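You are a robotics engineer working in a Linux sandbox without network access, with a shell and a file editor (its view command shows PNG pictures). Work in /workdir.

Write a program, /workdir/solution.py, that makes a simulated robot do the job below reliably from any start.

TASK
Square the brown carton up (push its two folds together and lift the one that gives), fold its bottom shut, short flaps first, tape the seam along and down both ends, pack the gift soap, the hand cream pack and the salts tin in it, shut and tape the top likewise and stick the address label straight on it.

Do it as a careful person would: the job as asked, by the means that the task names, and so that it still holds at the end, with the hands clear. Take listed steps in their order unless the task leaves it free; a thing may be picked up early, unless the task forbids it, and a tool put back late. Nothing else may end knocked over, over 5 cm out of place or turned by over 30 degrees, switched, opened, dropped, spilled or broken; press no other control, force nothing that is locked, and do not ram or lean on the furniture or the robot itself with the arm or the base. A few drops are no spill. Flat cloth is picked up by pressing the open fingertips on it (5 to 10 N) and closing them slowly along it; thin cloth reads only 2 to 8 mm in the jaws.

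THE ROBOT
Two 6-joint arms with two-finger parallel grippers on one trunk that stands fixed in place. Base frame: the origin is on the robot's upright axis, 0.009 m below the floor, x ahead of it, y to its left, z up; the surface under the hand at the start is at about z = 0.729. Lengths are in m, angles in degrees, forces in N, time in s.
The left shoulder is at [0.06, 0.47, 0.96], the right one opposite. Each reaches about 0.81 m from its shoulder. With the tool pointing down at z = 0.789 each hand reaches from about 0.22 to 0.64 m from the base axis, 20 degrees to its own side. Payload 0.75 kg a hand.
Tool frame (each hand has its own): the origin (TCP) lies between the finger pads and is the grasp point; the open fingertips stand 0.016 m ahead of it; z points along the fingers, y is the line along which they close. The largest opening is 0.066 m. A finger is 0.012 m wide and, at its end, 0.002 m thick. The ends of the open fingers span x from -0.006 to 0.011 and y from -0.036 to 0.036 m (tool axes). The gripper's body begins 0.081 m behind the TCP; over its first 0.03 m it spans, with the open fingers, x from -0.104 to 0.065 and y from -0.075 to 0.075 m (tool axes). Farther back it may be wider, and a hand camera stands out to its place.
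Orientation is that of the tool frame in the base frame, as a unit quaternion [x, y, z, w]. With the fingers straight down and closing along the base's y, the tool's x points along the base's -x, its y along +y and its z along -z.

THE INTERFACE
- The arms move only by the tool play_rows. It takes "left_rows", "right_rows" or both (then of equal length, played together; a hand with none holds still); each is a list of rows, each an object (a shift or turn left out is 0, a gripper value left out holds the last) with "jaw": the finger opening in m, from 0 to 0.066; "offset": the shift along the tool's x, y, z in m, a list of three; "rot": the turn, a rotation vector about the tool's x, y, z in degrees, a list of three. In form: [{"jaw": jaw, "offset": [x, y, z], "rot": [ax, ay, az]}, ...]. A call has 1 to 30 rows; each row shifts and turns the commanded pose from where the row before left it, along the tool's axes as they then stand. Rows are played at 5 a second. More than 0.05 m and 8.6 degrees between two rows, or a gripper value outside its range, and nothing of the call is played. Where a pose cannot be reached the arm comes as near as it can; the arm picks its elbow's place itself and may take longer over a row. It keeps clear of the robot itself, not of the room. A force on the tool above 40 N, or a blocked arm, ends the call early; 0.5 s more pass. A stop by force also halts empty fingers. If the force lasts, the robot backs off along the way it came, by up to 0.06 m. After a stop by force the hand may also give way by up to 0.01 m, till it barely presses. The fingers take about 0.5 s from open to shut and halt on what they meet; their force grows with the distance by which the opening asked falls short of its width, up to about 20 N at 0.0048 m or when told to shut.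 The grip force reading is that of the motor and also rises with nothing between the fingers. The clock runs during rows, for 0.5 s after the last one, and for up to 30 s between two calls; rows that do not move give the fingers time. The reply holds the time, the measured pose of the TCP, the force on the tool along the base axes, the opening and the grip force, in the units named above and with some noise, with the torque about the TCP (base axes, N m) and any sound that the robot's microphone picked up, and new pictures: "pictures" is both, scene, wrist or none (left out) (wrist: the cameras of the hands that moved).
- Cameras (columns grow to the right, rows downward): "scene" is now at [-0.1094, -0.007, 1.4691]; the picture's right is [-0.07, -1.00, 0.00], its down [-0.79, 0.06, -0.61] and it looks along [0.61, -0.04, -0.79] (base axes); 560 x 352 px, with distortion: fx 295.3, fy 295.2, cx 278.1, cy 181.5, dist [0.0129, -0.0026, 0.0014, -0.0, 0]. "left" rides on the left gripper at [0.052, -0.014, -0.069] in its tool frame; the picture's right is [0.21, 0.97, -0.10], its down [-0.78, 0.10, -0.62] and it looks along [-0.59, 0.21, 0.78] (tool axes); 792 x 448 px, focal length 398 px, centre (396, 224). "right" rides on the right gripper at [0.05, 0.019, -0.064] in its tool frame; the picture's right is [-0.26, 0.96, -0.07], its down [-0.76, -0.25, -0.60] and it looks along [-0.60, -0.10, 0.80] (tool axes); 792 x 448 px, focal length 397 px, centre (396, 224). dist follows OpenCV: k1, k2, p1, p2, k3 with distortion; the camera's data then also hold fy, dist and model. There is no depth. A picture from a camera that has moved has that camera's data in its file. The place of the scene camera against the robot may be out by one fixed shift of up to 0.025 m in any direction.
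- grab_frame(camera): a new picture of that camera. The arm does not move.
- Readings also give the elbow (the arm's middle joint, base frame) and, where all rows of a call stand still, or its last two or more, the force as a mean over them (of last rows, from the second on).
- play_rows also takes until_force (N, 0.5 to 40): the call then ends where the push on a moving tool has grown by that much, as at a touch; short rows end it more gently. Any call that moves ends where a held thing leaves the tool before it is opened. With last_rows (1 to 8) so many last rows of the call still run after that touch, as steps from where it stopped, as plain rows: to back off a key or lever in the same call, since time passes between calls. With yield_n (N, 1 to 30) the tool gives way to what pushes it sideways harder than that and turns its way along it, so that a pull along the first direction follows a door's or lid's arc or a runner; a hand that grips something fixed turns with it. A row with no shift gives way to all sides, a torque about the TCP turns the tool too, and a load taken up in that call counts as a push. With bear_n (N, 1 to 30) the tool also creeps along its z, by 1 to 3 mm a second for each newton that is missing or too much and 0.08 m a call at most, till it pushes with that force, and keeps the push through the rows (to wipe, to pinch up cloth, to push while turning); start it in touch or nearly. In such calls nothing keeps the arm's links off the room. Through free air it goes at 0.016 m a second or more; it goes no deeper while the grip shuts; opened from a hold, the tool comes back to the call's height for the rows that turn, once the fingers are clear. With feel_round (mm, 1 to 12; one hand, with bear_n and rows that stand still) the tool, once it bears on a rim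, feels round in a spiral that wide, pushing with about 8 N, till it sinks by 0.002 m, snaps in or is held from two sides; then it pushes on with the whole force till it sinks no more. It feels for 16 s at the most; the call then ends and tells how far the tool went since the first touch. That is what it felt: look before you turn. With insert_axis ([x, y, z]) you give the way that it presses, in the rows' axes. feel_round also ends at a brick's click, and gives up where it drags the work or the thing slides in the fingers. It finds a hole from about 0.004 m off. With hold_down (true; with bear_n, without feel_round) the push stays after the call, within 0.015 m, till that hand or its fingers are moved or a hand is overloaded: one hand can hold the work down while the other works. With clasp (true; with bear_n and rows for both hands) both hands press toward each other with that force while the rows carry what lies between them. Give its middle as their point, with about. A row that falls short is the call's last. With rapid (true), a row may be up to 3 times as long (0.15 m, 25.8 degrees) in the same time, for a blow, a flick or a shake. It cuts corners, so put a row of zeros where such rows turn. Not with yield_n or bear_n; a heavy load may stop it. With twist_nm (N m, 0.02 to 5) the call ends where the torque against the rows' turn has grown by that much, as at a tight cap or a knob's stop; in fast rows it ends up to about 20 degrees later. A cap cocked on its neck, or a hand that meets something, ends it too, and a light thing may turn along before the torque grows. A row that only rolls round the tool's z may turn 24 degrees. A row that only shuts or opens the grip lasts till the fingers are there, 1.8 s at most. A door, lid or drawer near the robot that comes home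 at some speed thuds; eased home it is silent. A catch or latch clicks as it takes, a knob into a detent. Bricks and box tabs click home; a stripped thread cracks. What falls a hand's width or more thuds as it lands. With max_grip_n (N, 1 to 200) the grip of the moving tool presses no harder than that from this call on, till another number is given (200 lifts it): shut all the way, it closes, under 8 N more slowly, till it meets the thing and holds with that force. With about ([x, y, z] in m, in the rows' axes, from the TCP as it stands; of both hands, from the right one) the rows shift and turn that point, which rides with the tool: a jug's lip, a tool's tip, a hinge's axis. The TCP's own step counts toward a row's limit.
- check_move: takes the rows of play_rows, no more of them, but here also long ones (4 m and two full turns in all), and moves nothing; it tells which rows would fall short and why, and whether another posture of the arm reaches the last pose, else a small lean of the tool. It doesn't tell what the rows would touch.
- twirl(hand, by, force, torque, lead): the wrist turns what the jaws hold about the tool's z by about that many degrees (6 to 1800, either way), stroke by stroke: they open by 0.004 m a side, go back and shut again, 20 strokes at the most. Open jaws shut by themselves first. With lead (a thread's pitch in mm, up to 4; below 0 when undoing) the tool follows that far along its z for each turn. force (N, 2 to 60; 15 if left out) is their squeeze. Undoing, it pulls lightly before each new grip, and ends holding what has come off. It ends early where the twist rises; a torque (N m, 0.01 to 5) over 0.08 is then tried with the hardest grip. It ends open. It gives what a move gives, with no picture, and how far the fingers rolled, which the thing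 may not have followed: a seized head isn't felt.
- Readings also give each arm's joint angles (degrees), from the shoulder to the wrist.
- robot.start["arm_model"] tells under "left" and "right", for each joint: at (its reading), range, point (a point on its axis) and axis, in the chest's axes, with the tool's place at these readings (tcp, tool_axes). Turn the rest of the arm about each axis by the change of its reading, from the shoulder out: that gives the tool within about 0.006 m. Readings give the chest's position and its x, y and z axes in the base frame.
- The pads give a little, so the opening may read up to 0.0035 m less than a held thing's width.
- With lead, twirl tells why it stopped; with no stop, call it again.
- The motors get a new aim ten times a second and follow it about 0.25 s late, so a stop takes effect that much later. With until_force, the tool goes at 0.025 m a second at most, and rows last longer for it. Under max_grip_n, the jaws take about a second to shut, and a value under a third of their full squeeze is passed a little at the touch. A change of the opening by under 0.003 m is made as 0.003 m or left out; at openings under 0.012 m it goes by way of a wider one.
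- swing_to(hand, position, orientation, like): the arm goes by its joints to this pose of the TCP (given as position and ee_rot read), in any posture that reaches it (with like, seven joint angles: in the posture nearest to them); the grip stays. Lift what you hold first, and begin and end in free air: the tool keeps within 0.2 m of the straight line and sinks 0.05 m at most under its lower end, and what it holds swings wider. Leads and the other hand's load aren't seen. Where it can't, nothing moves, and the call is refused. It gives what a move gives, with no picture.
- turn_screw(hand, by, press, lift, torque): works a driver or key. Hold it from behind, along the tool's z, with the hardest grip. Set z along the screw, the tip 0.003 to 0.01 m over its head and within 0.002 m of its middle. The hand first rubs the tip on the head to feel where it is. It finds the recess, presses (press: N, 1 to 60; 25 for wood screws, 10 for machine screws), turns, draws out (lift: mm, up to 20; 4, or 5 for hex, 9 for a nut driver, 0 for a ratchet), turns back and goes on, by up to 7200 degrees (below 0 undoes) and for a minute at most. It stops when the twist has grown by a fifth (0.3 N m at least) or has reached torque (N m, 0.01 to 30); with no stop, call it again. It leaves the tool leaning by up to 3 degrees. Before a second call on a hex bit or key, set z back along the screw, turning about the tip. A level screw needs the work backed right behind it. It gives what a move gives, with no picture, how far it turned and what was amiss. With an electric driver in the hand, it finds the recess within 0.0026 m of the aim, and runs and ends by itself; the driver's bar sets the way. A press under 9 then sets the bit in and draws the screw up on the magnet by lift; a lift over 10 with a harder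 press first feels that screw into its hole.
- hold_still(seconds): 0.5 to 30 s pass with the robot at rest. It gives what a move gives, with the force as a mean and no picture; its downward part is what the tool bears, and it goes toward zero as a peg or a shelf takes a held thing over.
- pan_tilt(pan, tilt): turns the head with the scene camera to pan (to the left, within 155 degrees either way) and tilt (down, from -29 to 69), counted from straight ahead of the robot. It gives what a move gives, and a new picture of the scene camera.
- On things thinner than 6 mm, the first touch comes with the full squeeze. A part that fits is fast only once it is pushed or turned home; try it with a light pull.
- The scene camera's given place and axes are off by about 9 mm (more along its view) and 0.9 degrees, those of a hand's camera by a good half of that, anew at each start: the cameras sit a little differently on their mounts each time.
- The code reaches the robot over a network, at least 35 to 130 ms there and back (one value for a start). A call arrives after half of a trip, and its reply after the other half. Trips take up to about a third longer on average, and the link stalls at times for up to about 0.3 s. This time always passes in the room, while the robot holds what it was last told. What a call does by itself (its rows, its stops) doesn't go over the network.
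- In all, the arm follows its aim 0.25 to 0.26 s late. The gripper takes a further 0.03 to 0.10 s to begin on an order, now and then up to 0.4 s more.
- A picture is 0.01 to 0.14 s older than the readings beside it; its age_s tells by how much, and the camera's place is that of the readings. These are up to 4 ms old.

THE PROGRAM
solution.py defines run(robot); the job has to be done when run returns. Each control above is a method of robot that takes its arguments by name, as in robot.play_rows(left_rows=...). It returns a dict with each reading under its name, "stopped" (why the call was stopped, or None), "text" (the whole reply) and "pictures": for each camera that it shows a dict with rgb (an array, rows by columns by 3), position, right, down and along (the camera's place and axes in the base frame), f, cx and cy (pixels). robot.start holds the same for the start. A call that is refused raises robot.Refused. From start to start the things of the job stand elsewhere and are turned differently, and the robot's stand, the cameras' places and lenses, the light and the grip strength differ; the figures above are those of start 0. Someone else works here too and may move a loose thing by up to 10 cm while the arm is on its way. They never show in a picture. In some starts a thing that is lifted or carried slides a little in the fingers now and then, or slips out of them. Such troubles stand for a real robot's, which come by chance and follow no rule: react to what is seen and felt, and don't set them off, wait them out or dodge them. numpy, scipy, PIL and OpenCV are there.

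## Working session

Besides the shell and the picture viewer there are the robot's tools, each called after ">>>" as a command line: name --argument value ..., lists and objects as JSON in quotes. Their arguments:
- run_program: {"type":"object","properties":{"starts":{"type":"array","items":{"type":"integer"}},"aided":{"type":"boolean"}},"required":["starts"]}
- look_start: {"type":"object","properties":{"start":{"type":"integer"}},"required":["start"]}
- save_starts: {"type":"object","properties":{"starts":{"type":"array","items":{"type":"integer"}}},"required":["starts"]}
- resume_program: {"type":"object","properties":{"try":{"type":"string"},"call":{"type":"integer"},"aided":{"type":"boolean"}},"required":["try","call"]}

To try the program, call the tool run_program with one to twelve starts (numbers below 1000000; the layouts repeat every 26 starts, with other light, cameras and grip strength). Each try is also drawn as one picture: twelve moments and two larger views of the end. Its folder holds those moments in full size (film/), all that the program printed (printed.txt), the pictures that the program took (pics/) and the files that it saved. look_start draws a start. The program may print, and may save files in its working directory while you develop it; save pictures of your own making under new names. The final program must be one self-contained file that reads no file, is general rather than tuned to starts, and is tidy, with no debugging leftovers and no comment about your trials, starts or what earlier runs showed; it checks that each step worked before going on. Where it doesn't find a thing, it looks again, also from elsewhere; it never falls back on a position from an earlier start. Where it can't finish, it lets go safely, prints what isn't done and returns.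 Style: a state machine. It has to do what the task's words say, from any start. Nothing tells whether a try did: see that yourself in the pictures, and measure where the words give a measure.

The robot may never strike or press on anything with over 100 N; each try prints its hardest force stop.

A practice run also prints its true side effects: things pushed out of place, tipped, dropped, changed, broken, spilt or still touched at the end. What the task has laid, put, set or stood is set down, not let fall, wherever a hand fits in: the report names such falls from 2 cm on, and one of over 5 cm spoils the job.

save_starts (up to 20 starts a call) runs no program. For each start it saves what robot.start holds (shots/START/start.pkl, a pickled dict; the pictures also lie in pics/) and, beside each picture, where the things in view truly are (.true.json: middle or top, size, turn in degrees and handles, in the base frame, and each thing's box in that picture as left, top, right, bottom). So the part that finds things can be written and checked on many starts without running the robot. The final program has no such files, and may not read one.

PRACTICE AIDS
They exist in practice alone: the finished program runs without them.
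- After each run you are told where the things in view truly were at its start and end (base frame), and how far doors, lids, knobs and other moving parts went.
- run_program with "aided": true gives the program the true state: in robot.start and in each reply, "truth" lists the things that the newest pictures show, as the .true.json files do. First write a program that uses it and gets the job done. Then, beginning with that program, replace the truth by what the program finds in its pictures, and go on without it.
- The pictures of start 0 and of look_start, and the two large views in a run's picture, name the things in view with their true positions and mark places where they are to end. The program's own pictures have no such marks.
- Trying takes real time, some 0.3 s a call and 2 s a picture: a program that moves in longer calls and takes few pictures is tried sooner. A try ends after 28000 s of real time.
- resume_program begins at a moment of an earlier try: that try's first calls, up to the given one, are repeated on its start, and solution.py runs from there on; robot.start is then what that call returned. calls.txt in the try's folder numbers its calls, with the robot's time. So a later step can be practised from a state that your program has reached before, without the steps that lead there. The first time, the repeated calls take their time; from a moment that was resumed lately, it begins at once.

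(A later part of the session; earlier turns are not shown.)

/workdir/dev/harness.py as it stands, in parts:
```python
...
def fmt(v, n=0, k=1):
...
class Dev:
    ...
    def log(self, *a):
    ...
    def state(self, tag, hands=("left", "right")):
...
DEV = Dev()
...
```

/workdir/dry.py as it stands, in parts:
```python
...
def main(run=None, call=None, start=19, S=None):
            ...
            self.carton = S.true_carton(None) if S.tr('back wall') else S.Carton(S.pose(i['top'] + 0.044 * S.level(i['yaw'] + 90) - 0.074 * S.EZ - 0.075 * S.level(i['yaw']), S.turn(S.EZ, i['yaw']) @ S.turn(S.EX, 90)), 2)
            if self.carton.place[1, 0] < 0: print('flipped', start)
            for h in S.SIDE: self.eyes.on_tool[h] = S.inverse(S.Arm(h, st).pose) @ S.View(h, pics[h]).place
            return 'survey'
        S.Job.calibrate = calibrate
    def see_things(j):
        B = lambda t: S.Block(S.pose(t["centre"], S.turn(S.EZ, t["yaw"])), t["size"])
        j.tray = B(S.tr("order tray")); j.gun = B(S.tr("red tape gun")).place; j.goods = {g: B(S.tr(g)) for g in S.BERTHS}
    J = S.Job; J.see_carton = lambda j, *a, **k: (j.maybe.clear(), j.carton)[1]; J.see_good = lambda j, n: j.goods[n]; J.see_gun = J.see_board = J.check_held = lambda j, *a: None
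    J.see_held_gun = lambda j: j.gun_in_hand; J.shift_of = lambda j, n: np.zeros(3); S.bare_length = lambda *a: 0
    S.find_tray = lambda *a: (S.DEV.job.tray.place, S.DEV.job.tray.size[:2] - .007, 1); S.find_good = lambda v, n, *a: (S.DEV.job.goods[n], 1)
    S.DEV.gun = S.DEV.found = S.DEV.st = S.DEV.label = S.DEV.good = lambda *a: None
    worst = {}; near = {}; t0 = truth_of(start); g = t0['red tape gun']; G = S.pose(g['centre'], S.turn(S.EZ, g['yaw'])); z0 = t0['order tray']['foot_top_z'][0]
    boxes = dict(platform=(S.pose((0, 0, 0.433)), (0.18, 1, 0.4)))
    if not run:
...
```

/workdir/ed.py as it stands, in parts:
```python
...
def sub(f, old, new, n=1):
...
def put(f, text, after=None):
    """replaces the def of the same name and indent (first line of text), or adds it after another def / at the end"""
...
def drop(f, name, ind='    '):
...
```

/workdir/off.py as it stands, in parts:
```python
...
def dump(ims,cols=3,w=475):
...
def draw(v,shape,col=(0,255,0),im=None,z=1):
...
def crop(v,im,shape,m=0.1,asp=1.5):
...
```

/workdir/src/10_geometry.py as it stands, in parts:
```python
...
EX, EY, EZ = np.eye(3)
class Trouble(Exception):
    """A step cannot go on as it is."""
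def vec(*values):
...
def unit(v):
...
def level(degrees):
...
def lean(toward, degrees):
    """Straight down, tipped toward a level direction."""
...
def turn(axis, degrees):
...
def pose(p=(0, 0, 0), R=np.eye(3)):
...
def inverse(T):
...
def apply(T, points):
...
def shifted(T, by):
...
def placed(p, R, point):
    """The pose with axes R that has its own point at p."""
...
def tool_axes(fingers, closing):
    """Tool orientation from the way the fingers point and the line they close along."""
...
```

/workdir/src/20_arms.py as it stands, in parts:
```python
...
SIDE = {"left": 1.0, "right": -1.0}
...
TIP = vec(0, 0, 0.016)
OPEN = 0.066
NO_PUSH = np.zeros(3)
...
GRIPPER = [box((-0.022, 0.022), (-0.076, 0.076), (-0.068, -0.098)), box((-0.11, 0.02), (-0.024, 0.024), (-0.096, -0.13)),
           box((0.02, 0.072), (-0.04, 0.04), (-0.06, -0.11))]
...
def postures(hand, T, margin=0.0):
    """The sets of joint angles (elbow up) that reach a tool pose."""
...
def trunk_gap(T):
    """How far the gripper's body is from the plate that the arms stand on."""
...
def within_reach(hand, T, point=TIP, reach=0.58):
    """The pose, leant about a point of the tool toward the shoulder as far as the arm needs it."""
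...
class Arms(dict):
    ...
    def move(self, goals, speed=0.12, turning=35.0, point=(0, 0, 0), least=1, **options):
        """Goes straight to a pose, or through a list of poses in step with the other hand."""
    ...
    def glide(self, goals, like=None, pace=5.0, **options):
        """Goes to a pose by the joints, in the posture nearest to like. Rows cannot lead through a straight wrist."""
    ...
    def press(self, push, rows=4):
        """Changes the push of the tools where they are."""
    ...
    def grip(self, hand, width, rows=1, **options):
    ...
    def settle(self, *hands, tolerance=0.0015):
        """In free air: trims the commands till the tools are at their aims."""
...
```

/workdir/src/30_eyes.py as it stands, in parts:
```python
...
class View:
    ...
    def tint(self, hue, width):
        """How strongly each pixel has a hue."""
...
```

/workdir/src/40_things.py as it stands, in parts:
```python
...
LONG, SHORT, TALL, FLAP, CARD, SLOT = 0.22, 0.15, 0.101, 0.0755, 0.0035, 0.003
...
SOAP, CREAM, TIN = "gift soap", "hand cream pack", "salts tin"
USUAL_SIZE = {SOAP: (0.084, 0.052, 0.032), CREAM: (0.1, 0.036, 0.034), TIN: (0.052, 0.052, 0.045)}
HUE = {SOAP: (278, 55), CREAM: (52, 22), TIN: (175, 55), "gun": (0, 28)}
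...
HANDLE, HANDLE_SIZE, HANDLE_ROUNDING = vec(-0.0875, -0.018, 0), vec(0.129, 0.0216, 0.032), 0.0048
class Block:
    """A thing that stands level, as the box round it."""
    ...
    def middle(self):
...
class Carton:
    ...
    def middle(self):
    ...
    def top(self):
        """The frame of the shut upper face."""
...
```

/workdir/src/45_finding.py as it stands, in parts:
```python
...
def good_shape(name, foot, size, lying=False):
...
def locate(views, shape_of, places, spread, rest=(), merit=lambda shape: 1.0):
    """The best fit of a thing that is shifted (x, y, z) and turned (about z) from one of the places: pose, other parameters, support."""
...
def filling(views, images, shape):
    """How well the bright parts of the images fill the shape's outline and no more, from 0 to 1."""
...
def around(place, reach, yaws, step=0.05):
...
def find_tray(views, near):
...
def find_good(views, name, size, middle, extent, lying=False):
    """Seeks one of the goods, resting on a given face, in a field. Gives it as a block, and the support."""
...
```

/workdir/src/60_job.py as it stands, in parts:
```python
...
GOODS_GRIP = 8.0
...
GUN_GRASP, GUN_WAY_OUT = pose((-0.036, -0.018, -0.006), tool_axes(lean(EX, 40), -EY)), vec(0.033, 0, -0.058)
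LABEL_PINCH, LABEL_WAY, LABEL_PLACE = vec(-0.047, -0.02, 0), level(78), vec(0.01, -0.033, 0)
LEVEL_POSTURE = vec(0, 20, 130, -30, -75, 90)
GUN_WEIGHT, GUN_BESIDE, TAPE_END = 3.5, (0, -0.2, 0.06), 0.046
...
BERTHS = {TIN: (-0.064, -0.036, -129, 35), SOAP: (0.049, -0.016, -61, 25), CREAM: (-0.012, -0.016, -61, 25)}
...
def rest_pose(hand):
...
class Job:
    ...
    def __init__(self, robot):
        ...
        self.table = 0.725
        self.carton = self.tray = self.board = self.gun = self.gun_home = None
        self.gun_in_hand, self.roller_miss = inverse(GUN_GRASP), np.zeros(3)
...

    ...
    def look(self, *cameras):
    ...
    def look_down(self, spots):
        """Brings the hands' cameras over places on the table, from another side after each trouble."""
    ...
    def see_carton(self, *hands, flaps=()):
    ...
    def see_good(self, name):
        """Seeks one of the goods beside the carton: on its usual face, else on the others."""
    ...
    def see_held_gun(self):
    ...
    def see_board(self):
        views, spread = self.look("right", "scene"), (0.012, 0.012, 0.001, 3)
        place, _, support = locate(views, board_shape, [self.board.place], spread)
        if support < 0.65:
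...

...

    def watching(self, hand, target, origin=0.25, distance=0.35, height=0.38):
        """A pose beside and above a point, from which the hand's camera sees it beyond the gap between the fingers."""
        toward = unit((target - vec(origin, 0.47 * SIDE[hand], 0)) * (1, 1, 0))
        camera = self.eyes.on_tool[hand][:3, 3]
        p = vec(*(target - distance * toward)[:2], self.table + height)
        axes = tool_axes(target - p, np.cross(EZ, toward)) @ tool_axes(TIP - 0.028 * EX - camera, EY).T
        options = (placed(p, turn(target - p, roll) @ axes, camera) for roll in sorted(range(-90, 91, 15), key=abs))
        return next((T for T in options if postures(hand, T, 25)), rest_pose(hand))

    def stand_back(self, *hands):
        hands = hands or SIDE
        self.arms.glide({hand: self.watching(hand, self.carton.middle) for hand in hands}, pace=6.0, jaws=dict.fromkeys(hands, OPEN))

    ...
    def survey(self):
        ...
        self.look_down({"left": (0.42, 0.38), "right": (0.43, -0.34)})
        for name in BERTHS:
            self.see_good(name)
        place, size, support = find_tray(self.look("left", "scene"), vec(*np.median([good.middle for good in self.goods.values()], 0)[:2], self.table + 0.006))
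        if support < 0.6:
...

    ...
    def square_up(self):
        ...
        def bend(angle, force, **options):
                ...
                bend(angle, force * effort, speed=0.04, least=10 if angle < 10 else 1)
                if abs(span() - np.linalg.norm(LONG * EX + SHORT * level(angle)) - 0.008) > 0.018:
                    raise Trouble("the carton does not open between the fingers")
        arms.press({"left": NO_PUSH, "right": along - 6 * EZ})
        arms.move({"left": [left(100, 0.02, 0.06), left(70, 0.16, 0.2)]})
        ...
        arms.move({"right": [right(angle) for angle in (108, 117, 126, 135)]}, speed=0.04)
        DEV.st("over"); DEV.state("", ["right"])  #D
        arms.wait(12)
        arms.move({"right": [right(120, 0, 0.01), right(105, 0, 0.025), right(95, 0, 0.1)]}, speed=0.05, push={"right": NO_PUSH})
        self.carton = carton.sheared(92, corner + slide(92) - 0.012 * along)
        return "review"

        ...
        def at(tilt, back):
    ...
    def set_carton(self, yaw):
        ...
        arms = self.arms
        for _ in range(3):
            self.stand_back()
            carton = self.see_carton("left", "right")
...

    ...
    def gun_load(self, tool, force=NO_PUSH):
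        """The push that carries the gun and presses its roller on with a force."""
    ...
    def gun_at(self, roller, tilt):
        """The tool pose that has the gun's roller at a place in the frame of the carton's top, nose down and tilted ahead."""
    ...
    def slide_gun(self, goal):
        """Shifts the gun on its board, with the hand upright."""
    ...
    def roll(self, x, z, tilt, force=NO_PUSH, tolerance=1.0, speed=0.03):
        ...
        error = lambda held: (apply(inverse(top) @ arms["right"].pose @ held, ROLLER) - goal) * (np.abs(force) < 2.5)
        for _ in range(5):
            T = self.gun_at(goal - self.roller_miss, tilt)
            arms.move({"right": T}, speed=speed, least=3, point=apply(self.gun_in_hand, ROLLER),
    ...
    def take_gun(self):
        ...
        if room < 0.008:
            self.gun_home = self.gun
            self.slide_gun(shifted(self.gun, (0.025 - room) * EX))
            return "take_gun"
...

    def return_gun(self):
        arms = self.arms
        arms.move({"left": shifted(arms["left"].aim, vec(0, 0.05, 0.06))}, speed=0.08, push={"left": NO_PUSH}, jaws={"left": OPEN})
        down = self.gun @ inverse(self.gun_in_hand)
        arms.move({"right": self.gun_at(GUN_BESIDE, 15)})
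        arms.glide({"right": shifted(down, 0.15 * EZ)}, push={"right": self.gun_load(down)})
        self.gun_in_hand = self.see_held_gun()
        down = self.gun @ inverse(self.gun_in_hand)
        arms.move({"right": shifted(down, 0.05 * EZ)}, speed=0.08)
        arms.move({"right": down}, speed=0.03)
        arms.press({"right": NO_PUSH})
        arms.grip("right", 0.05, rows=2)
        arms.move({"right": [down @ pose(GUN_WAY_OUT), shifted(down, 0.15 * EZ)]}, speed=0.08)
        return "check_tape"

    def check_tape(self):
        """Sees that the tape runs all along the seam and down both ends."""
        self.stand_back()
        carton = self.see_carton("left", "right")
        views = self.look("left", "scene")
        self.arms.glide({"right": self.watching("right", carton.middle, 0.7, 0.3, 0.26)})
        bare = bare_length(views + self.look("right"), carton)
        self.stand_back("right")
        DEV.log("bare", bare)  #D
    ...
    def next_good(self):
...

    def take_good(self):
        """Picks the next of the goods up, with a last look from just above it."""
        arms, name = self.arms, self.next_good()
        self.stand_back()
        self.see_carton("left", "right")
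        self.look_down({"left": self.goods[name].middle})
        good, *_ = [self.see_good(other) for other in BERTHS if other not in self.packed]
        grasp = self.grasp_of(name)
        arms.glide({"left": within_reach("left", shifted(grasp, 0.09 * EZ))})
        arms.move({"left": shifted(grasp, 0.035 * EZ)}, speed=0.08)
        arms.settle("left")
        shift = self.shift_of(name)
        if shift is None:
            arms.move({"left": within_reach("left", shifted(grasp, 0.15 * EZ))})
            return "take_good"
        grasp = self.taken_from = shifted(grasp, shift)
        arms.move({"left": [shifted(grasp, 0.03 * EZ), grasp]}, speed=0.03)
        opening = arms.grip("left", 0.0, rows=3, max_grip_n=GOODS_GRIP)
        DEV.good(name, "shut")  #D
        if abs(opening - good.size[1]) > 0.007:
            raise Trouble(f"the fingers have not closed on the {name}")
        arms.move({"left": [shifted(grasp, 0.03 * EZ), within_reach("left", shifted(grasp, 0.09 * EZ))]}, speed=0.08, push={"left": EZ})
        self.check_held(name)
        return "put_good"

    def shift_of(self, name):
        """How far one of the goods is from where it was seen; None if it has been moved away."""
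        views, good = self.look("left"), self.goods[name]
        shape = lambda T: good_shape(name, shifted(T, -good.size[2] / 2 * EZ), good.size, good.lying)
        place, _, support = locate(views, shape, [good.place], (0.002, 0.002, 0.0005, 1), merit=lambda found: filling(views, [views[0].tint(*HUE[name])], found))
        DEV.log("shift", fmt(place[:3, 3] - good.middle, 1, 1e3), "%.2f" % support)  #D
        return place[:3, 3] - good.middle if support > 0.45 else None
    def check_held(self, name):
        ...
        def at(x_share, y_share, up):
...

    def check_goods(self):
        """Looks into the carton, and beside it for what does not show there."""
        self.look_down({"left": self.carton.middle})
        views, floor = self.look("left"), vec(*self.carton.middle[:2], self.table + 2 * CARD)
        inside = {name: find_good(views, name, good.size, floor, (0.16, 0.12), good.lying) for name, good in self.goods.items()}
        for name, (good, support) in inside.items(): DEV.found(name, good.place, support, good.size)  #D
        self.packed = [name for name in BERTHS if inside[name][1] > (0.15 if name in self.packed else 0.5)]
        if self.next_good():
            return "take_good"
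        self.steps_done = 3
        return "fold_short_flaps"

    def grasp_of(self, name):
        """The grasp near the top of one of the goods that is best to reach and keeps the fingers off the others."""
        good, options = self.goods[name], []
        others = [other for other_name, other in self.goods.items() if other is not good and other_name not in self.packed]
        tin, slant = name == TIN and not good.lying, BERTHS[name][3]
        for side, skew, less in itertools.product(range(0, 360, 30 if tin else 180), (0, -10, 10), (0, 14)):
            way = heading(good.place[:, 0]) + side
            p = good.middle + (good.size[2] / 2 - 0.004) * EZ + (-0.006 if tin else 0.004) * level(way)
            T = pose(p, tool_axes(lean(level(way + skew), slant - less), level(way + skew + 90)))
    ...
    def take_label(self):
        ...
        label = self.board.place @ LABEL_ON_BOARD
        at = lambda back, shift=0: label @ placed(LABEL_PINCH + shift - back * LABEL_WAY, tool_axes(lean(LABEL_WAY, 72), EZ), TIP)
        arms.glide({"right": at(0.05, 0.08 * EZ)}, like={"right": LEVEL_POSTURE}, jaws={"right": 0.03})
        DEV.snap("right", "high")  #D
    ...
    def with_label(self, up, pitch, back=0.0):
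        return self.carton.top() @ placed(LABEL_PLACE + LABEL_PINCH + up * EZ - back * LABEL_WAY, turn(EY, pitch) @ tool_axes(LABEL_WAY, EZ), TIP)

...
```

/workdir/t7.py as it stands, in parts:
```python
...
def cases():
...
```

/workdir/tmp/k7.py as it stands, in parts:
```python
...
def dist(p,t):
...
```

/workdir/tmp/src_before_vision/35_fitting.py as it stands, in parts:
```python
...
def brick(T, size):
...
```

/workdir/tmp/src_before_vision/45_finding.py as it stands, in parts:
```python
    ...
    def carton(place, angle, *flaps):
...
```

```bash
cd /workdir && ./py - <<'E'
from t7 import *
for s,job,V,n,t in cases():
    g=job.goods[n]; y=job.arms['left'].pose[:3,1]; c=t['centre']+job.bias; x=np.cross(y,S.EZ); o=[]
    for views,off in ((V[2:],0),(V[2:],0.005),(V,0)):
        sh=lambda T,*size:S.good_shape(n,S.shifted(T,-g.size[2]/2*S.EZ),(*size,g.size[2])); tint=[V[2].tint(*S.HUE[n])]
        P,size,sup=S.locate(views,sh,[S.shifted(g.place,(off+k*.004)*y) for k in (-1,0,1)],(.002,.002,.0005,1,.002,.002),S.USUAL_SIZE[n][:2],lambda f:S.filling(V[2:],tint,f)**2)
        o.append('%.0f,%.0f w%.0f %.0f'%(1e3*(P[:3,3]-c)@x,1e3*(P[:3,3]-c)@y,1e3*(size[int(n!=S.TIN)]-t['size'][1]),100*S.filling(V[2:],tint,sh(P,*size))))
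    if s in ('0','38','49','41','31'): print(s,n[:4],' | '.join(o))
    if s=='38' and n==S.SOAP: dump([crop(v,draw(v,[S.brick(g.place,g.size)],z=3),[S.brick(g.place,g.size)],.6) for v in V],3,320)
E
./lg 77:0 100 "shut hand"
```

```text
0 salt 2,4 w1 93 | 4,4 w1 93 | 1,4 w0 93
0 gift 1,-5 w1 90 | -0,-5 w1 90 | 1,-5 w1 90
0 hand -7,3 w-1 88 | -7,3 w-1 88 | -0,3 w-1 87
31 salt -1,1 w-2 80 | -1,1 w-2 80 | -1,1 w-2 80
31 gift -2,-2 w-2 92 | -2,-1 w-1 92 | -1,-1 w-1 92
31 hand -1,-1 w-0 92 | -2,-1 w-0 92 | -1,-1 w0 93
38 salt -0,-1 w-1 88 | 0,-1 w-1 88 | -0,-1 w-1 88
38 gift 3,0 w1 91 | -0,4 w-9 78 | 1,-0 w0 90
38 hand -2,-1 w-0 94 | -2,-1 w-0 94 | -0,-1 w-0 94
41 salt 5,-0 w1 71 | 5,-0 w1 72 | 3,-1 w0 72
41 gift -2,0 w-1 93 | -1,0 w-1 93 | -2,0 w0 93
41 hand -5,1 w4 95 | 0,1 w3 96 | -1,1 w3 96
49 salt -9,-2 w-4 92 | -5,3 w5 81 | -4,1 w3 84
49 salt -7,-1 w-3 92 | -6,-1 w-2 92 | -4,0 w2 86
49 salt -6,-1 w-3 91 | -5,-1 w-2 92 | -4,1 w2 86
425 salts shut hand 9,-4,20 box 9,288 foot 5 tilt 0 j48.0
459 gift  shut hand 8,6,2 box -132,325 foot 5 tilt 0 j48.4
495 hand  shut hand 10,-4,9 box -53,308 foot 5 tilt 0 j34.7
```

View /workdir/tmp/a.png

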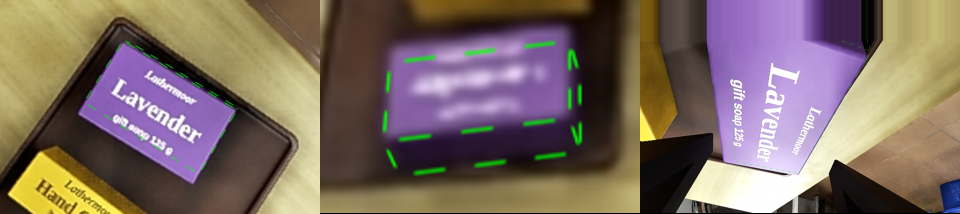

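```bash
cd /workdir && ./lg 79:42 110 | awk '$1>79 && $1<165 || $1>396 && $1<420' | grep -vE "slid [lr]"; ./lg 79:49 120 | grep -A12 "== take_gun" | head -14
```

```text
80 found ape board -3,1,-0 -0 0.58 
80 == make_room t=97
84 seen 357,19,724 y91 t0 a2 err -1,-1,-1 -0,0,0 0.72
84 shift 70,5,0 91
89 slid 426,28,727 y91 t0 a2
89  l p 425,143,746 e -1.2,2.2,0.5 r 0,-0,-0 F -10,9,6 j0.0
89  r p 427,-92,748 e -1.5,0.9,2.6 r -0,0,0 F -13,-10,7 j0.0
91 == make_room t=124
95 seen 425,24,723 y90 t0 a2 err -1,-1,-2 -0,0,0 0.76
95 shift 0,0,0 90
95 == square_up t=128
99 seen 426,24,724 y90 t0 a2 err -1,-1,-1 -0,0,0 0.77
104 seen 427,24,725 y90 t0 a2 err 1,-1,-0 0,0,0 0.74
108 settle l p 439,187,747 e -0.0,-0.2,0.9 r 0,-0,0 F -11,6,3 j66.0
108 settle r p 423,-141,749 e -2.7,-2.1,-3.2 r -0,0,-0 F 9,8,-6 j66.0
111 a2 427,26,726 y90 t0 a2 span 369
113 a8 426,25,731 y90 t1 a2 span 369
115 a17 425,26,744 y90 t5 a2 span 378
117 a26 426,22,755 y90 t9 a2 span 378
119 a36 429,17,765 y90 t12 a2 span 379
119 TROUBLE square_up:1280 Trouble('the carton does not open between the fingers')
125 == review t=162
129 seen 416,-28,725 y90 t0 a2 err -2,-1,-1 -0,0,0 0.70
129 == make_room t=168
133 seen 417,-27,724 y90 t0 a2 err -1,-1,-1 -1,-0,0 0.73
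133 shift 10,50,0 90
138 slid 427,25,726 y91 t0 a2
138  l p 425,139,745 e -2.5,-0.9,-0.9 r 0,0,-0 F 10,-11,-3 j0.0
138  r p 427,-95,749 e 0.2,-0.2,3.3 r 0,0,-0 F -10,-12,8 j0.0
140 == make_room t=185
144 seen 426,21,723 y90 t0 a2 err -1,-0,-2 -0,-0,0 0.76
144 shift 0,0,0 90
144 == square_up t=189
148 seen 426,20,724 y90 t0 a2 err -1,-1,-1 -0,-0,0 0.75
153 seen 428,20,724 y91 t0 a2 err 1,-1,-1 0,-0,0 0.74
157 settle l p 438,183,745 e -0.1,-0.4,-1.1 r 0,-0,-0 F 11,-6,-3 j65.6
157 settle r p 426,-142,750 e -0.3,0.5,-1.1 r 0,-0,0 F -0,-0,2 j66.0
160 a2 426,23,726 y91 t0 a2 span 369
162 a8 426,23,731 y90 t1 a2 span 368
164 a17 426,24,744 y91 t0 a16 span 376
403 TROUBLE return_gun:1528 move:340 play:325 Trouble('right hand out of reach, approached as far as the arm
409 == check_tape t=521
413 seen 394,-12,844 y-25 t0 a93 FLNR 90,90,90,90 err -1,0,-2 -0,0,2 0.58
418 bare 0.0000
418 == turn_over t=540
225 == take_gun t=347
229 seen 383,-29,840 y-23 t0 a93 FLNR 90,90,90,90 err 0,1,-2 0,0,3 0.61
232 found  tape gun -4,1,1 -1 0.83 
235 found  tape gun -5,2,1 -1 0.87 
236  r p 304,-328,751 e -0.6,-0.6,-1.5 r 0,0,-0 F -1,-1,5 j54.6
240 == take_gun t=369
244 seen 383,-29,839 y-23 t0 a93 FLNR 90,90,90,90 err 0,1,-2 0,0,3 0.60
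247 found  tape gun -4,0,1 -1 0.92 
250 found  tape gun -5,0,0 -1 0.82 
253 found  tape gun -5,0,0 -1 0.86 
254  r p 377,-331,745 e 1.7,1.5,-0.4 r 0,0,0 F -4,-2,7 j51.7
259 up roller 298,-269,-21 slip 6,-0,3 -2,10,0 err -5,-4,-1 0.80 j21.8 
259 == tape t=389
266 136,-30,8 f0,0 miss 0,0,0 roller 136,1,-38 slip 1,-0,1 -2,10,-0 err 1,-2,0 0.65 j21.8 
```

```bash
cd /workdir && ./py - <<'E'
from ed import *
put(45,'''def usual_sizes(name):
    """The length, width and height of one of the goods as it rests on each of its faces, the usual one first."""
    length, width, height = USUAL_SIZE[name]
    return [(length, width, height), (length, height, width), (width, height, length)][:2 if name == TIN else 3]
''','board_shape')
put(45,'''def measure_good(views, close, name, good):
    """Fits one of the goods anew with the help of a close view. Gives it, and how well it fills its outline there."""
    shape = lambda T, *size: good_shape(name, shifted(T, -good.size[2] / 2 * EZ), (*size, good.size[2]), good.lying)
    filled = functools.partial(filling, [close], [close.tint(*HUE[name])])
    usual = min(usual_sizes(name), key=lambda size: math.dist(size, good.size))
    place, size, _ = locate([*views, close], shape, around(good.place, 0.005, [0], 0.004), (0.002, 0.002, 0.0005, 1, 0.002, 0.002),
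                            usual[:2], lambda found: filled(found) ** 2)
    return Block(place, good.size if name == TIN else (*size, good.size[2]), good.lying), filled(shape(place, *size))
''','find_good')
put(60,'''    def see_good(self, views, name):
        """Seeks one of the goods beside the carton: on its usual face, else on the others."""
        good, best = None, 0.0
        for k, size in enumerate(usual_sizes(name)):
            if best < 0.7:
                found, support = find_good(views, name, size, vec(0.45, 0.36, self.table + 0.004), (0.54, 0.64), k > 0)
                if support > best + 0.05:
                    good, best = found, support
        if best < 0.35:
            raise Trouble(f"the {name} is not to be seen")
        self.goods[name] = good
        DEV.found(name, good.place, best, good.size)  #D
''')
sub(60,'''        for name in BERTHS:
            self.see_good(name)
        place, size, support = find_tray(self.look("left", "scene"), vec(''','''        views = self.look("left", "scene")
        for name in BERTHS:
            self.see_good(views, name)
        place, size, support = find_tray(views, vec(''')
put(60,'''    def take_good(self):
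        """Picks the next of the goods up, with a last look from just above it."""
        arms, name = self.arms, self.next_good()
        self.stand_back()
        self.see_carton("left", "right")
        self.look_down({"left": self.goods[name].middle})
        views = self.look("left", "scene")
        for other in BERTHS:
            if other not in self.packed:
                self.see_good(views, other)
        grasp = self.grasp_of(name)
        arms.glide({"left": within_reach("left", shifted(grasp, 0.09 * EZ))})
        arms.move({"left": shifted(grasp, 0.035 * EZ)}, speed=0.08)
        arms.settle("left")
        good, filled = measure_good(views, self.eyes.look("left"), name, self.goods[name])
        DEV.log("shift", fmt(good.middle - self.goods[name].middle, 1, 1e3), "%.2f" % filled)  #D
        if filled < 0.6:
            arms.move({"left": within_reach("left", shifted(grasp, 0.15 * EZ))})
            return "take_good"
        grasp = self.taken_from = shifted(grasp, good.middle - self.goods[name].middle)
        self.goods[name] = good
        arms.move({"left": [shifted(grasp, 0.03 * EZ), grasp]}, speed=0.03)
        opening = arms.grip("left", 0.0, rows=3, max_grip_n=GOODS_GRIP)
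        DEV.good(name, "shut")  #D
        if abs(opening - good.size[1]) > 0.007:
            arms.grip("left", OPEN, rows=2)
            raise Trouble(f"the fingers have not closed on the {name}")
        arms.move({"left": [shifted(grasp, 0.03 * EZ), within_reach("left", shifted(grasp, 0.09 * EZ))]}, speed=0.08, push={"left": EZ})
        self.check_held(name)
        return "put_good"
''')
drop(60,'shift_of')
put(60,'''    def check_goods(self):
        """Looks into the carton, and beside it for what does not show there."""
        floor = vec(*self.carton.middle[:2], self.table + 2 * CARD)
        self.arms.glide({"left": self.watching("left", floor, 0.0, 0.06, 0.4)}, jaws={"left": OPEN})
        views = self.look("left")
        for name, good in list(self.goods.items()):
            support = find_good(views, name, good.size, floor, (0.16, 0.12), good.lying)[1]
            DEV.log("inside", name, "%.2f" % support)  #D
            if name not in self.packed and support > 0.5:
                self.packed.append(name)
            elif name in self.packed and support < 0.15:
                self.look_down({"left": good.middle})
                with contextlib.suppress(Trouble):
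                    self.see_good(self.look("left", "scene"), name)
                    self.packed.remove(name)
        if self.next_good():
            return "take_good"
        self.steps_done = 3
        return "fold_short_flaps"
''')
put(60,'''    def watching(self, hand, target, origin=0.25, distance=0.35, height=0.38):
        """A pose beside and above a point, from which the hand's camera sees it beyond the gap between the fingers."""
        toward = unit((target - vec(origin, 0.47 * SIDE[hand], 0)) * (1, 1, 0))
        camera = self.eyes.on_tool[hand][:3, 3]
        for farther, roll in itertools.product((0, 0.05, 0.1, -0.05, -0.1), sorted(range(-90, 91, 15), key=abs)):
            p = vec(*(target - (distance + farther) * toward)[:2], self.table + height)
            axes = tool_axes(target - p, np.cross(EZ, toward)) @ tool_axes(TIP - 0.028 * EX - camera, EY).T
            T = placed(p, turn(target - p, roll) @ axes, camera)
            if postures(hand, T, 25):
                return T
        return rest_pose(hand)
''')
sub(60,'''> 0.018:
                    raise Trouble("the carton does not open''','''> 0.018:
                    bend(start, 8, speed=0.04)
                    raise Trouble("the carton does not open''')
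sub(60,'''        down = self.gun @ inverse(self.gun_in_hand)
        arms.move({"right": shifted(down, 0.05 * EZ)}, speed=0.08)''','''        down = self.gun @ inverse(self.gun_in_hand)
        down = shifted(down, max(0.0, 0.018 - trunk_gap(down)) * EX)
        arms.move({"right": shifted(down, 0.05 * EZ)}, speed=0.08)''')
sub(20,'''        for _ in range(3):
            off = ''','''        for _ in range(5):
            off = ''')
sub('dry.py','J.see_good = lambda j, n: j.goods[n]','J.see_good = lambda j, v, n: None')
sub('dry.py','J.shift_of = lambda j, n: np.zeros(3)','S.measure_good = lambda v, c, n, g: (g, 1)')
E
./mk.py aid && ./py dry.py | grep -v "^dry [0-9]* [0-9]* None stand_up r platform [0-9](2)@35;$" | cut -c1-200; ./lg 79:49 50 "== take_good" | head -1; ./mk.py -r 79:49 take_good aid --dry; ./py vd.py 79
```

```text
dry 11 411 None take_good l lim 210:8,22,112,3,57,-170; stand_up r platform 6(2)@35;
dry 15 409 None take_good l lim 194:2,36,103,6,65,-170;
dry 16 409 None take_good l lim 189:20,21,105,-2,64,170; take_gun r platform 2(3)@96;
dry 23 427 None stand_up r platform 5(2)@35; take_label r platform -6(4)@351; tidy_up r gun -11(1)@421;
dry 24 411 None make_room l lim 7:40,66,39,8,70,24;
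407 == take_good t=548
resume runs/079_start49 407
dry  658 None take_label r platform -14(4)@582;
```

View /workdir/tmp/a.png

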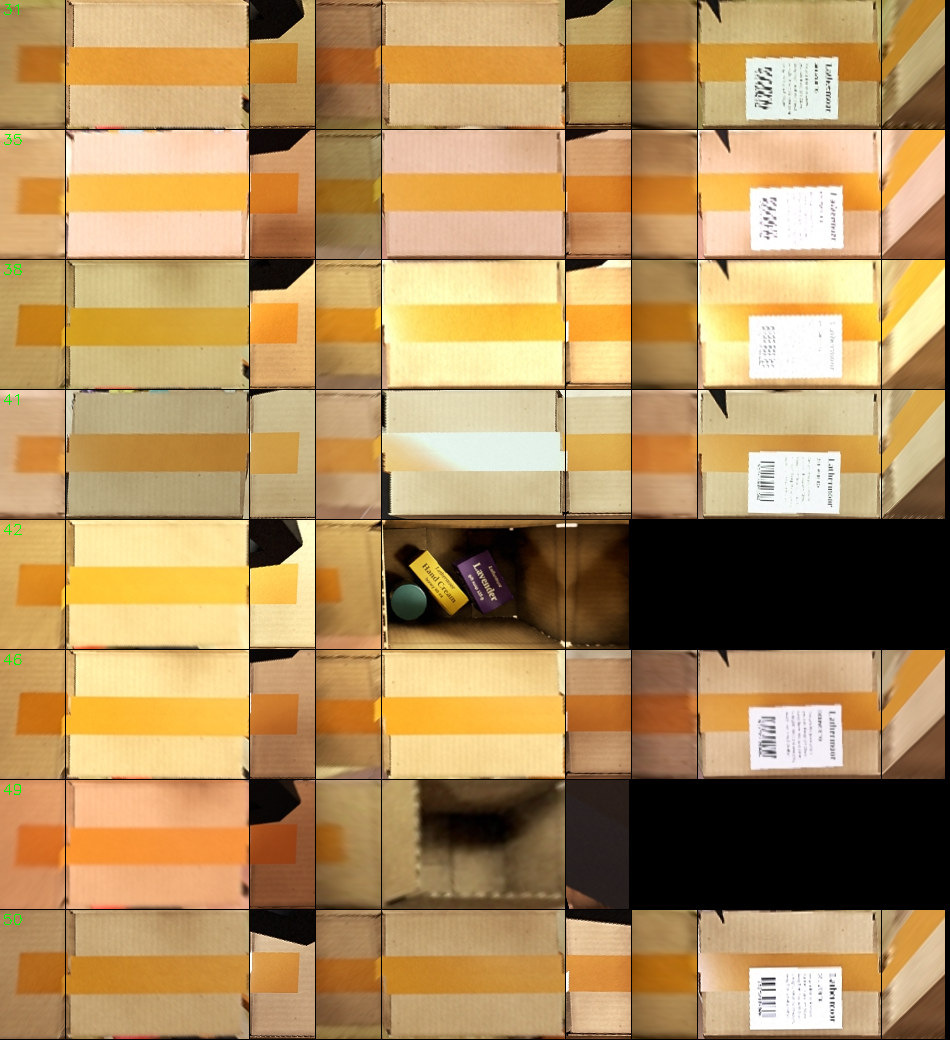

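```bash
cd /workdir && ./py - <<'E'
from ed import *
sub(60,'''LABEL_PINCH, LABEL_WAY, LABEL_PLACE = vec(-0.047, -0.02, 0), level(78), vec(0.01, -0.033, 0)''','''LABEL_PINCH, LABEL_PLACE = vec(-0.047, -0.02, 0), vec(0.01, -0.033, 0)''')
sub(60,'''        at = lambda back, shift=0: label @ placed(LABEL_PINCH + shift - back * LABEL_WAY, tool_axes(lean(LABEL_WAY, 72), EZ), TIP)
''','''        at = lambda back, shift=0: label @ placed(LABEL_PINCH + shift - back * self.label_way, tool_axes(lean(self.label_way, 72), EZ), TIP)
        for way in range(78, 100, 2):
            self.label_way = level(way)
            if apply(at(0.04), np.vstack(GRIPPER))[:, 0].min() > 0.188:
                break
''')
sub(60,'''        return self.carton.top() @ placed(LABEL_PLACE + LABEL_PINCH + up * EZ - back * LABEL_WAY, turn(EY, pitch) @ tool_axes(LABEL_WAY, EZ), TIP)''',
'''        way = self.label_way
        return self.carton.top() @ placed(LABEL_PLACE + LABEL_PINCH + up * EZ - back * way, turn(EY, pitch) @ tool_axes(way, EZ), TIP)''')
sub(60,'self.gun = self.gun_home = None','self.gun = self.gun_home = self.label_way = None')
sub(60,"apply(at(0.04), np.vstack(GRIPPER))[:, 0].min() > 0.188","trunk_gap(at(0.04, -0.02 * EZ)) > 0.008")
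E
./mk.py aid && ./py dry.py 23 16 5 0| cut -c1-200;  ./mk.py -r 79:49 take_good aid --dry
```

```text
dry 16 409 None take_good l lim 189:20,21,105,-2,64,170; take_gun r platform 2(3)@96;
dry 23 427 None stand_up r platform 5(2)@35; take_label r platform 2(4)@355; tidy_up r gun -11(1)@421;
dry 5 411 None stand_up r platform 3(2)@35;
resume runs/079_start49 407
dry  658 None take_label r platform 1(4)@586;
```

>>> resume_program --try "runs/079_start49" --call 407 --aided true

```text
start 49: the program ran to its end; ended at 1160 s after 447 calls; force stops 0; side effects: none; picture: runs/080_start49/film.png
truly, at the start (base frame, m): brown carton middle [0.406, 0.01, 0.716], turned -101.0 degrees; gift soap middle [0.476, 0.282, 0.736], turned 121.0 degrees; brown carton inside top [0.362, 0.019, 0.793], turned -101.0 degrees; hand cream pack middle [0.399, 0.272, 0.737], turned -55.0 degrees; salts tin middle [0.318, 0.258, 0.74], turned -94.0 degrees; address label middle [0.353, -0.46, 0.798], turned -99.0 degrees; brown carton back bottom flap middle [0.29, -0.12, 0.725], turned to 0.0 degrees (shut 90.0, open 0.0); brown carton back wall middle [0.377, -0.137, 0.725], turned to 178.0 degrees (shut 90.0, open 0.0); brown carton front bottom flap middle [0.319, 0.027, 0.716], turned to 0.0 degrees (shut 90.0, open 0.0); brown carton left bottom flap middle [0.33, 0.061, 0.723], turned to 0.0 degrees (shut 90.0, open 0.0); brown carton left wall middle [0.413, 0.045, 0.723], turned to 2.0 degrees (shut 90.0, open 0.0); order tray middle [0.401, 0.272, 0.72], turned 83.0 degrees; brown carton back top flap middle [0.465, -0.154, 0.725], turned to 0.0 degrees (shut 90.0, open 0.0); brown carton front top flap middle [0.493, -0.007, 0.716], turned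 to 0.0 degrees (shut 90.0, open 0.0); brown carton left top flap middle [0.496, 0.029, 0.723], turned to 0.0 degrees (shut 90.0, open 0.0); red tape gun middle [0.368, -0.315, 0.751], turned -9.0 degrees
truly, at the end (base frame, m): brown carton middle [0.418, 0.065, 0.767], turned -24.0 degrees; address label middle [0.383, -0.039, 0.819], turned -113.0 degrees; red tape gun middle [0.369, -0.314, 0.751], turned -9.0 degrees; brown carton back top flap middle [0.377, -0.043, 0.817], turned to 90.2 degrees (shut 90.0, open 0.0); tape board middle [0.359, -0.39, 0.718], turned -99.0 degrees; label feeder middle [0.379, -0.464, 0.76], turned -99.0 degrees; brown carton back wall middle [0.361, -0.078, 0.767], turned to 92.6 degrees (shut 90.0, open 0.0); order tray middle [0.401, 0.272, 0.72], turned 83.0 degrees; brown carton left top flap middle [0.323, 0.025, 0.814], turned to 89.9 degrees (shut 90.0, open 0.0); brown carton right top flap middle [0.456, -0.038, 0.814], turned to 89.9 degrees (shut 90.0, open 0.0); brown carton front top flap middle [0.403, 0.03, 0.817], turned to 90.2 degrees (shut 90.0, open 0.0); brown carton left wall middle [0.288, 0.039, 0.767], turned to 87.4 degrees (shut 90.0, open 0.0); brown carton right wall middle [0.492, -0.052, 0.767], turned to 87.4 degrees (shut 90.0, open 0.0); brown carton back bottom flap middle [0.377, -0.043, 0.716], turned to 90.0 degrees (shut 90.0, open 0.0)
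truly, parts that move: brown carton back bottom flap turns from 90 (shut) to 0 (open) degrees: 0 at the start, -8.5 to 90.4 on the way, 90 at the end; brown carton back wall turns from 90 (shut) to 0 (open) degrees: 178 at the start, 45 to 178 on the way, 92.6 at the end; brown carton front bottom flap turns from 90 (shut) to 0 (open) degrees: 0 at the start, 0 to 90.3 on the way, 90 at the end; brown carton left bottom flap turns from 90 (shut) to 0 (open) degrees: 0 at the start, 0 to 147.1 on the way, 89.8 at the end; brown carton left wall turns from 90 (shut) to 0 (open) degrees: 2 at the start, 2 to 135 on the way, 87.4 at the end; brown carton back top flap turns from 90 (shut) to 0 (open) degrees: 0 at the start, -2.8 to 90.3 on the way, 90.2 at the end; brown carton front top flap turns from 90 (shut) to 0 (open) degrees: 0 at the start, -0.1 to 90.3 on the way, 90.2 at the end; brown carton left top flap turns from 90 (shut) to 0 (open) degrees: 0 at the start, 0 to 128.2 on the way, 89.9 at the end
```

```bash
cd /workdir; ./sm.py 80; ./lg l 110 | grep -E "shift|inside| left hand"; ./lg l 110 | sed -n '/== take_label/,$p' | grep -vE "seen"
```

```text
#49(23) tidy_up {'tidy_up': 1} sup c 0.60 g 0.83 b 0.69 goods 0.61 lab 0.78 held 0.62 bare [0.0] end 7,-33,3 yaw 2 tilt 0 z 3,4 390,-6,76
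419 shift 0.5,-0.7,-0.6 0.86
441 salts left hand 106,-31,184 box -65,-39 foot 8 tilt 0 j65.9
452 shift -0.1,0.2,-0.4 0.87
472 gift  left hand 80,19,187 box 47,-13 foot 8 tilt 0 j65.7
483 shift 2.7,2.5,0.6 0.93
503 hand  left hand 89,-1,183 box -15,-13 foot 4 tilt 4 j65.9
505 inside salts tin 0.00
508 inside gift soap 0.57
508 inside hand cream pack 0.88
728 == take_label t=994
731 found ape board -8,2,1 -0 0.69 
740 settle r p 283,-532,808 e -0.4,-0.7,0.8 r 0,0,-0 F -1,2,-6 j30.0
745 up 137,-437,81 yaw 17 tilt 30 z 54,108 390,-9,767 y-24 t
747 == bring_label t=1023
753 settle r p 326,-62,878 e 0.5,-0.7,-0.2 r 0,0,0 F -4,-4,8 j0.0
754 hover 6,-35,35 yaw 3 tilt 30 z 8,62 390,-9,767 y-24 t
756 == lay_label t=1034
758 low 9,-31,9 yaw 2 tilt 4 z 1,18 390,-9,767 y-24 t
771 held 8,-31,9 yaw 4 tilt 6 z 1,18 390,-9,767 y-24 t
778 laid 7,-31,2 yaw 2 tilt 0 z 1,4 391,-7,767 y-24 t
780 == press_label t=1065
788 found ess label 0,1,-1 0 0.78 
839 end 7,-33,3 yaw 2 tilt 0 z 3,4 390,-6,767 y-24 t
841 == tidy_up t=1136
845 found  tape gun -4,1,1 -1 0.87 
848 found  tape gun -5,2,1 -1 0.83 
849  r p 358,-330,754 e 1.3,0.8,1.4 r -0,0,0 F 2,-0,5 j54.6
853 == tidy_up t=1156
```

```bash
cd /workdir && ./py - <<'E'
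from ed import *
sub(60,'''        DEV.state("", ["right"])  #D
        if abs(arms.grip("right", 0.0, rows=3) - HANDLE''','''        DEV.state("", ["right"])  #D
        if self.gun_home is None:
            self.gun_home = self.gun
        if abs(arms.grip("right", 0.0, rows=3) - HANDLE''')
sub(60,'''            self.gun_home = self.gun
            self.slide_gun(shifted''','''            self.slide_gun(shifted''')
put(60,'''    def return_gun(self):
        """Lays the gun where it was taken from, or as near to there as the trunk lets the hand."""
        arms = self.arms
        arms.move({"left": shifted(arms["left"].aim, vec(0, 0.05, 0.06))}, speed=0.08, push={"left": NO_PUSH}, jaws={"left": OPEN})
        down = self.gun_home @ inverse(self.gun_in_hand)
        arms.move({"right": self.gun_at(GUN_BESIDE, 15)})
        arms.glide({"right": shifted(down, 0.15 * EZ)}, push={"right": self.gun_load(down)})
        self.gun_in_hand = self.see_held_gun()
        shortfall = max(0.0, 0.018 - trunk_gap(self.gun_home @ inverse(self.gun_in_hand)))
        self.gun = shifted(self.gun_home, shortfall * EX)
        down = self.gun @ inverse(self.gun_in_hand)
        arms.move({"right": shifted(down, 0.05 * EZ)}, speed=0.08)
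        arms.move({"right": down}, speed=0.03)
        arms.press({"right": NO_PUSH})
        arms.grip("right", 0.05, rows=2)
        if shortfall < 0.015:
            self.gun_home = None
        arms.move({"right": [down @ pose(GUN_WAY_OUT), shifted(down, 0.15 * EZ)]}, speed=0.08)
        return "check_tape"
''')
E
./mk.py aid && ./py dry.py 23 16 5 0| cut -c1-200
```

```text
dry 16 409 None take_good l lim 189:20,21,105,-2,64,170; take_gun r platform 2(3)@96;
dry 23 427 None stand_up r platform 5(2)@35; return_gun r platform 6(3)@151; take_gun r platform 6(3)@292; take_label r platform 2(4)@355; tidy_up r gun -4(1)@421;
dry 5 411 None stand_up r platform 3(2)@35;
```

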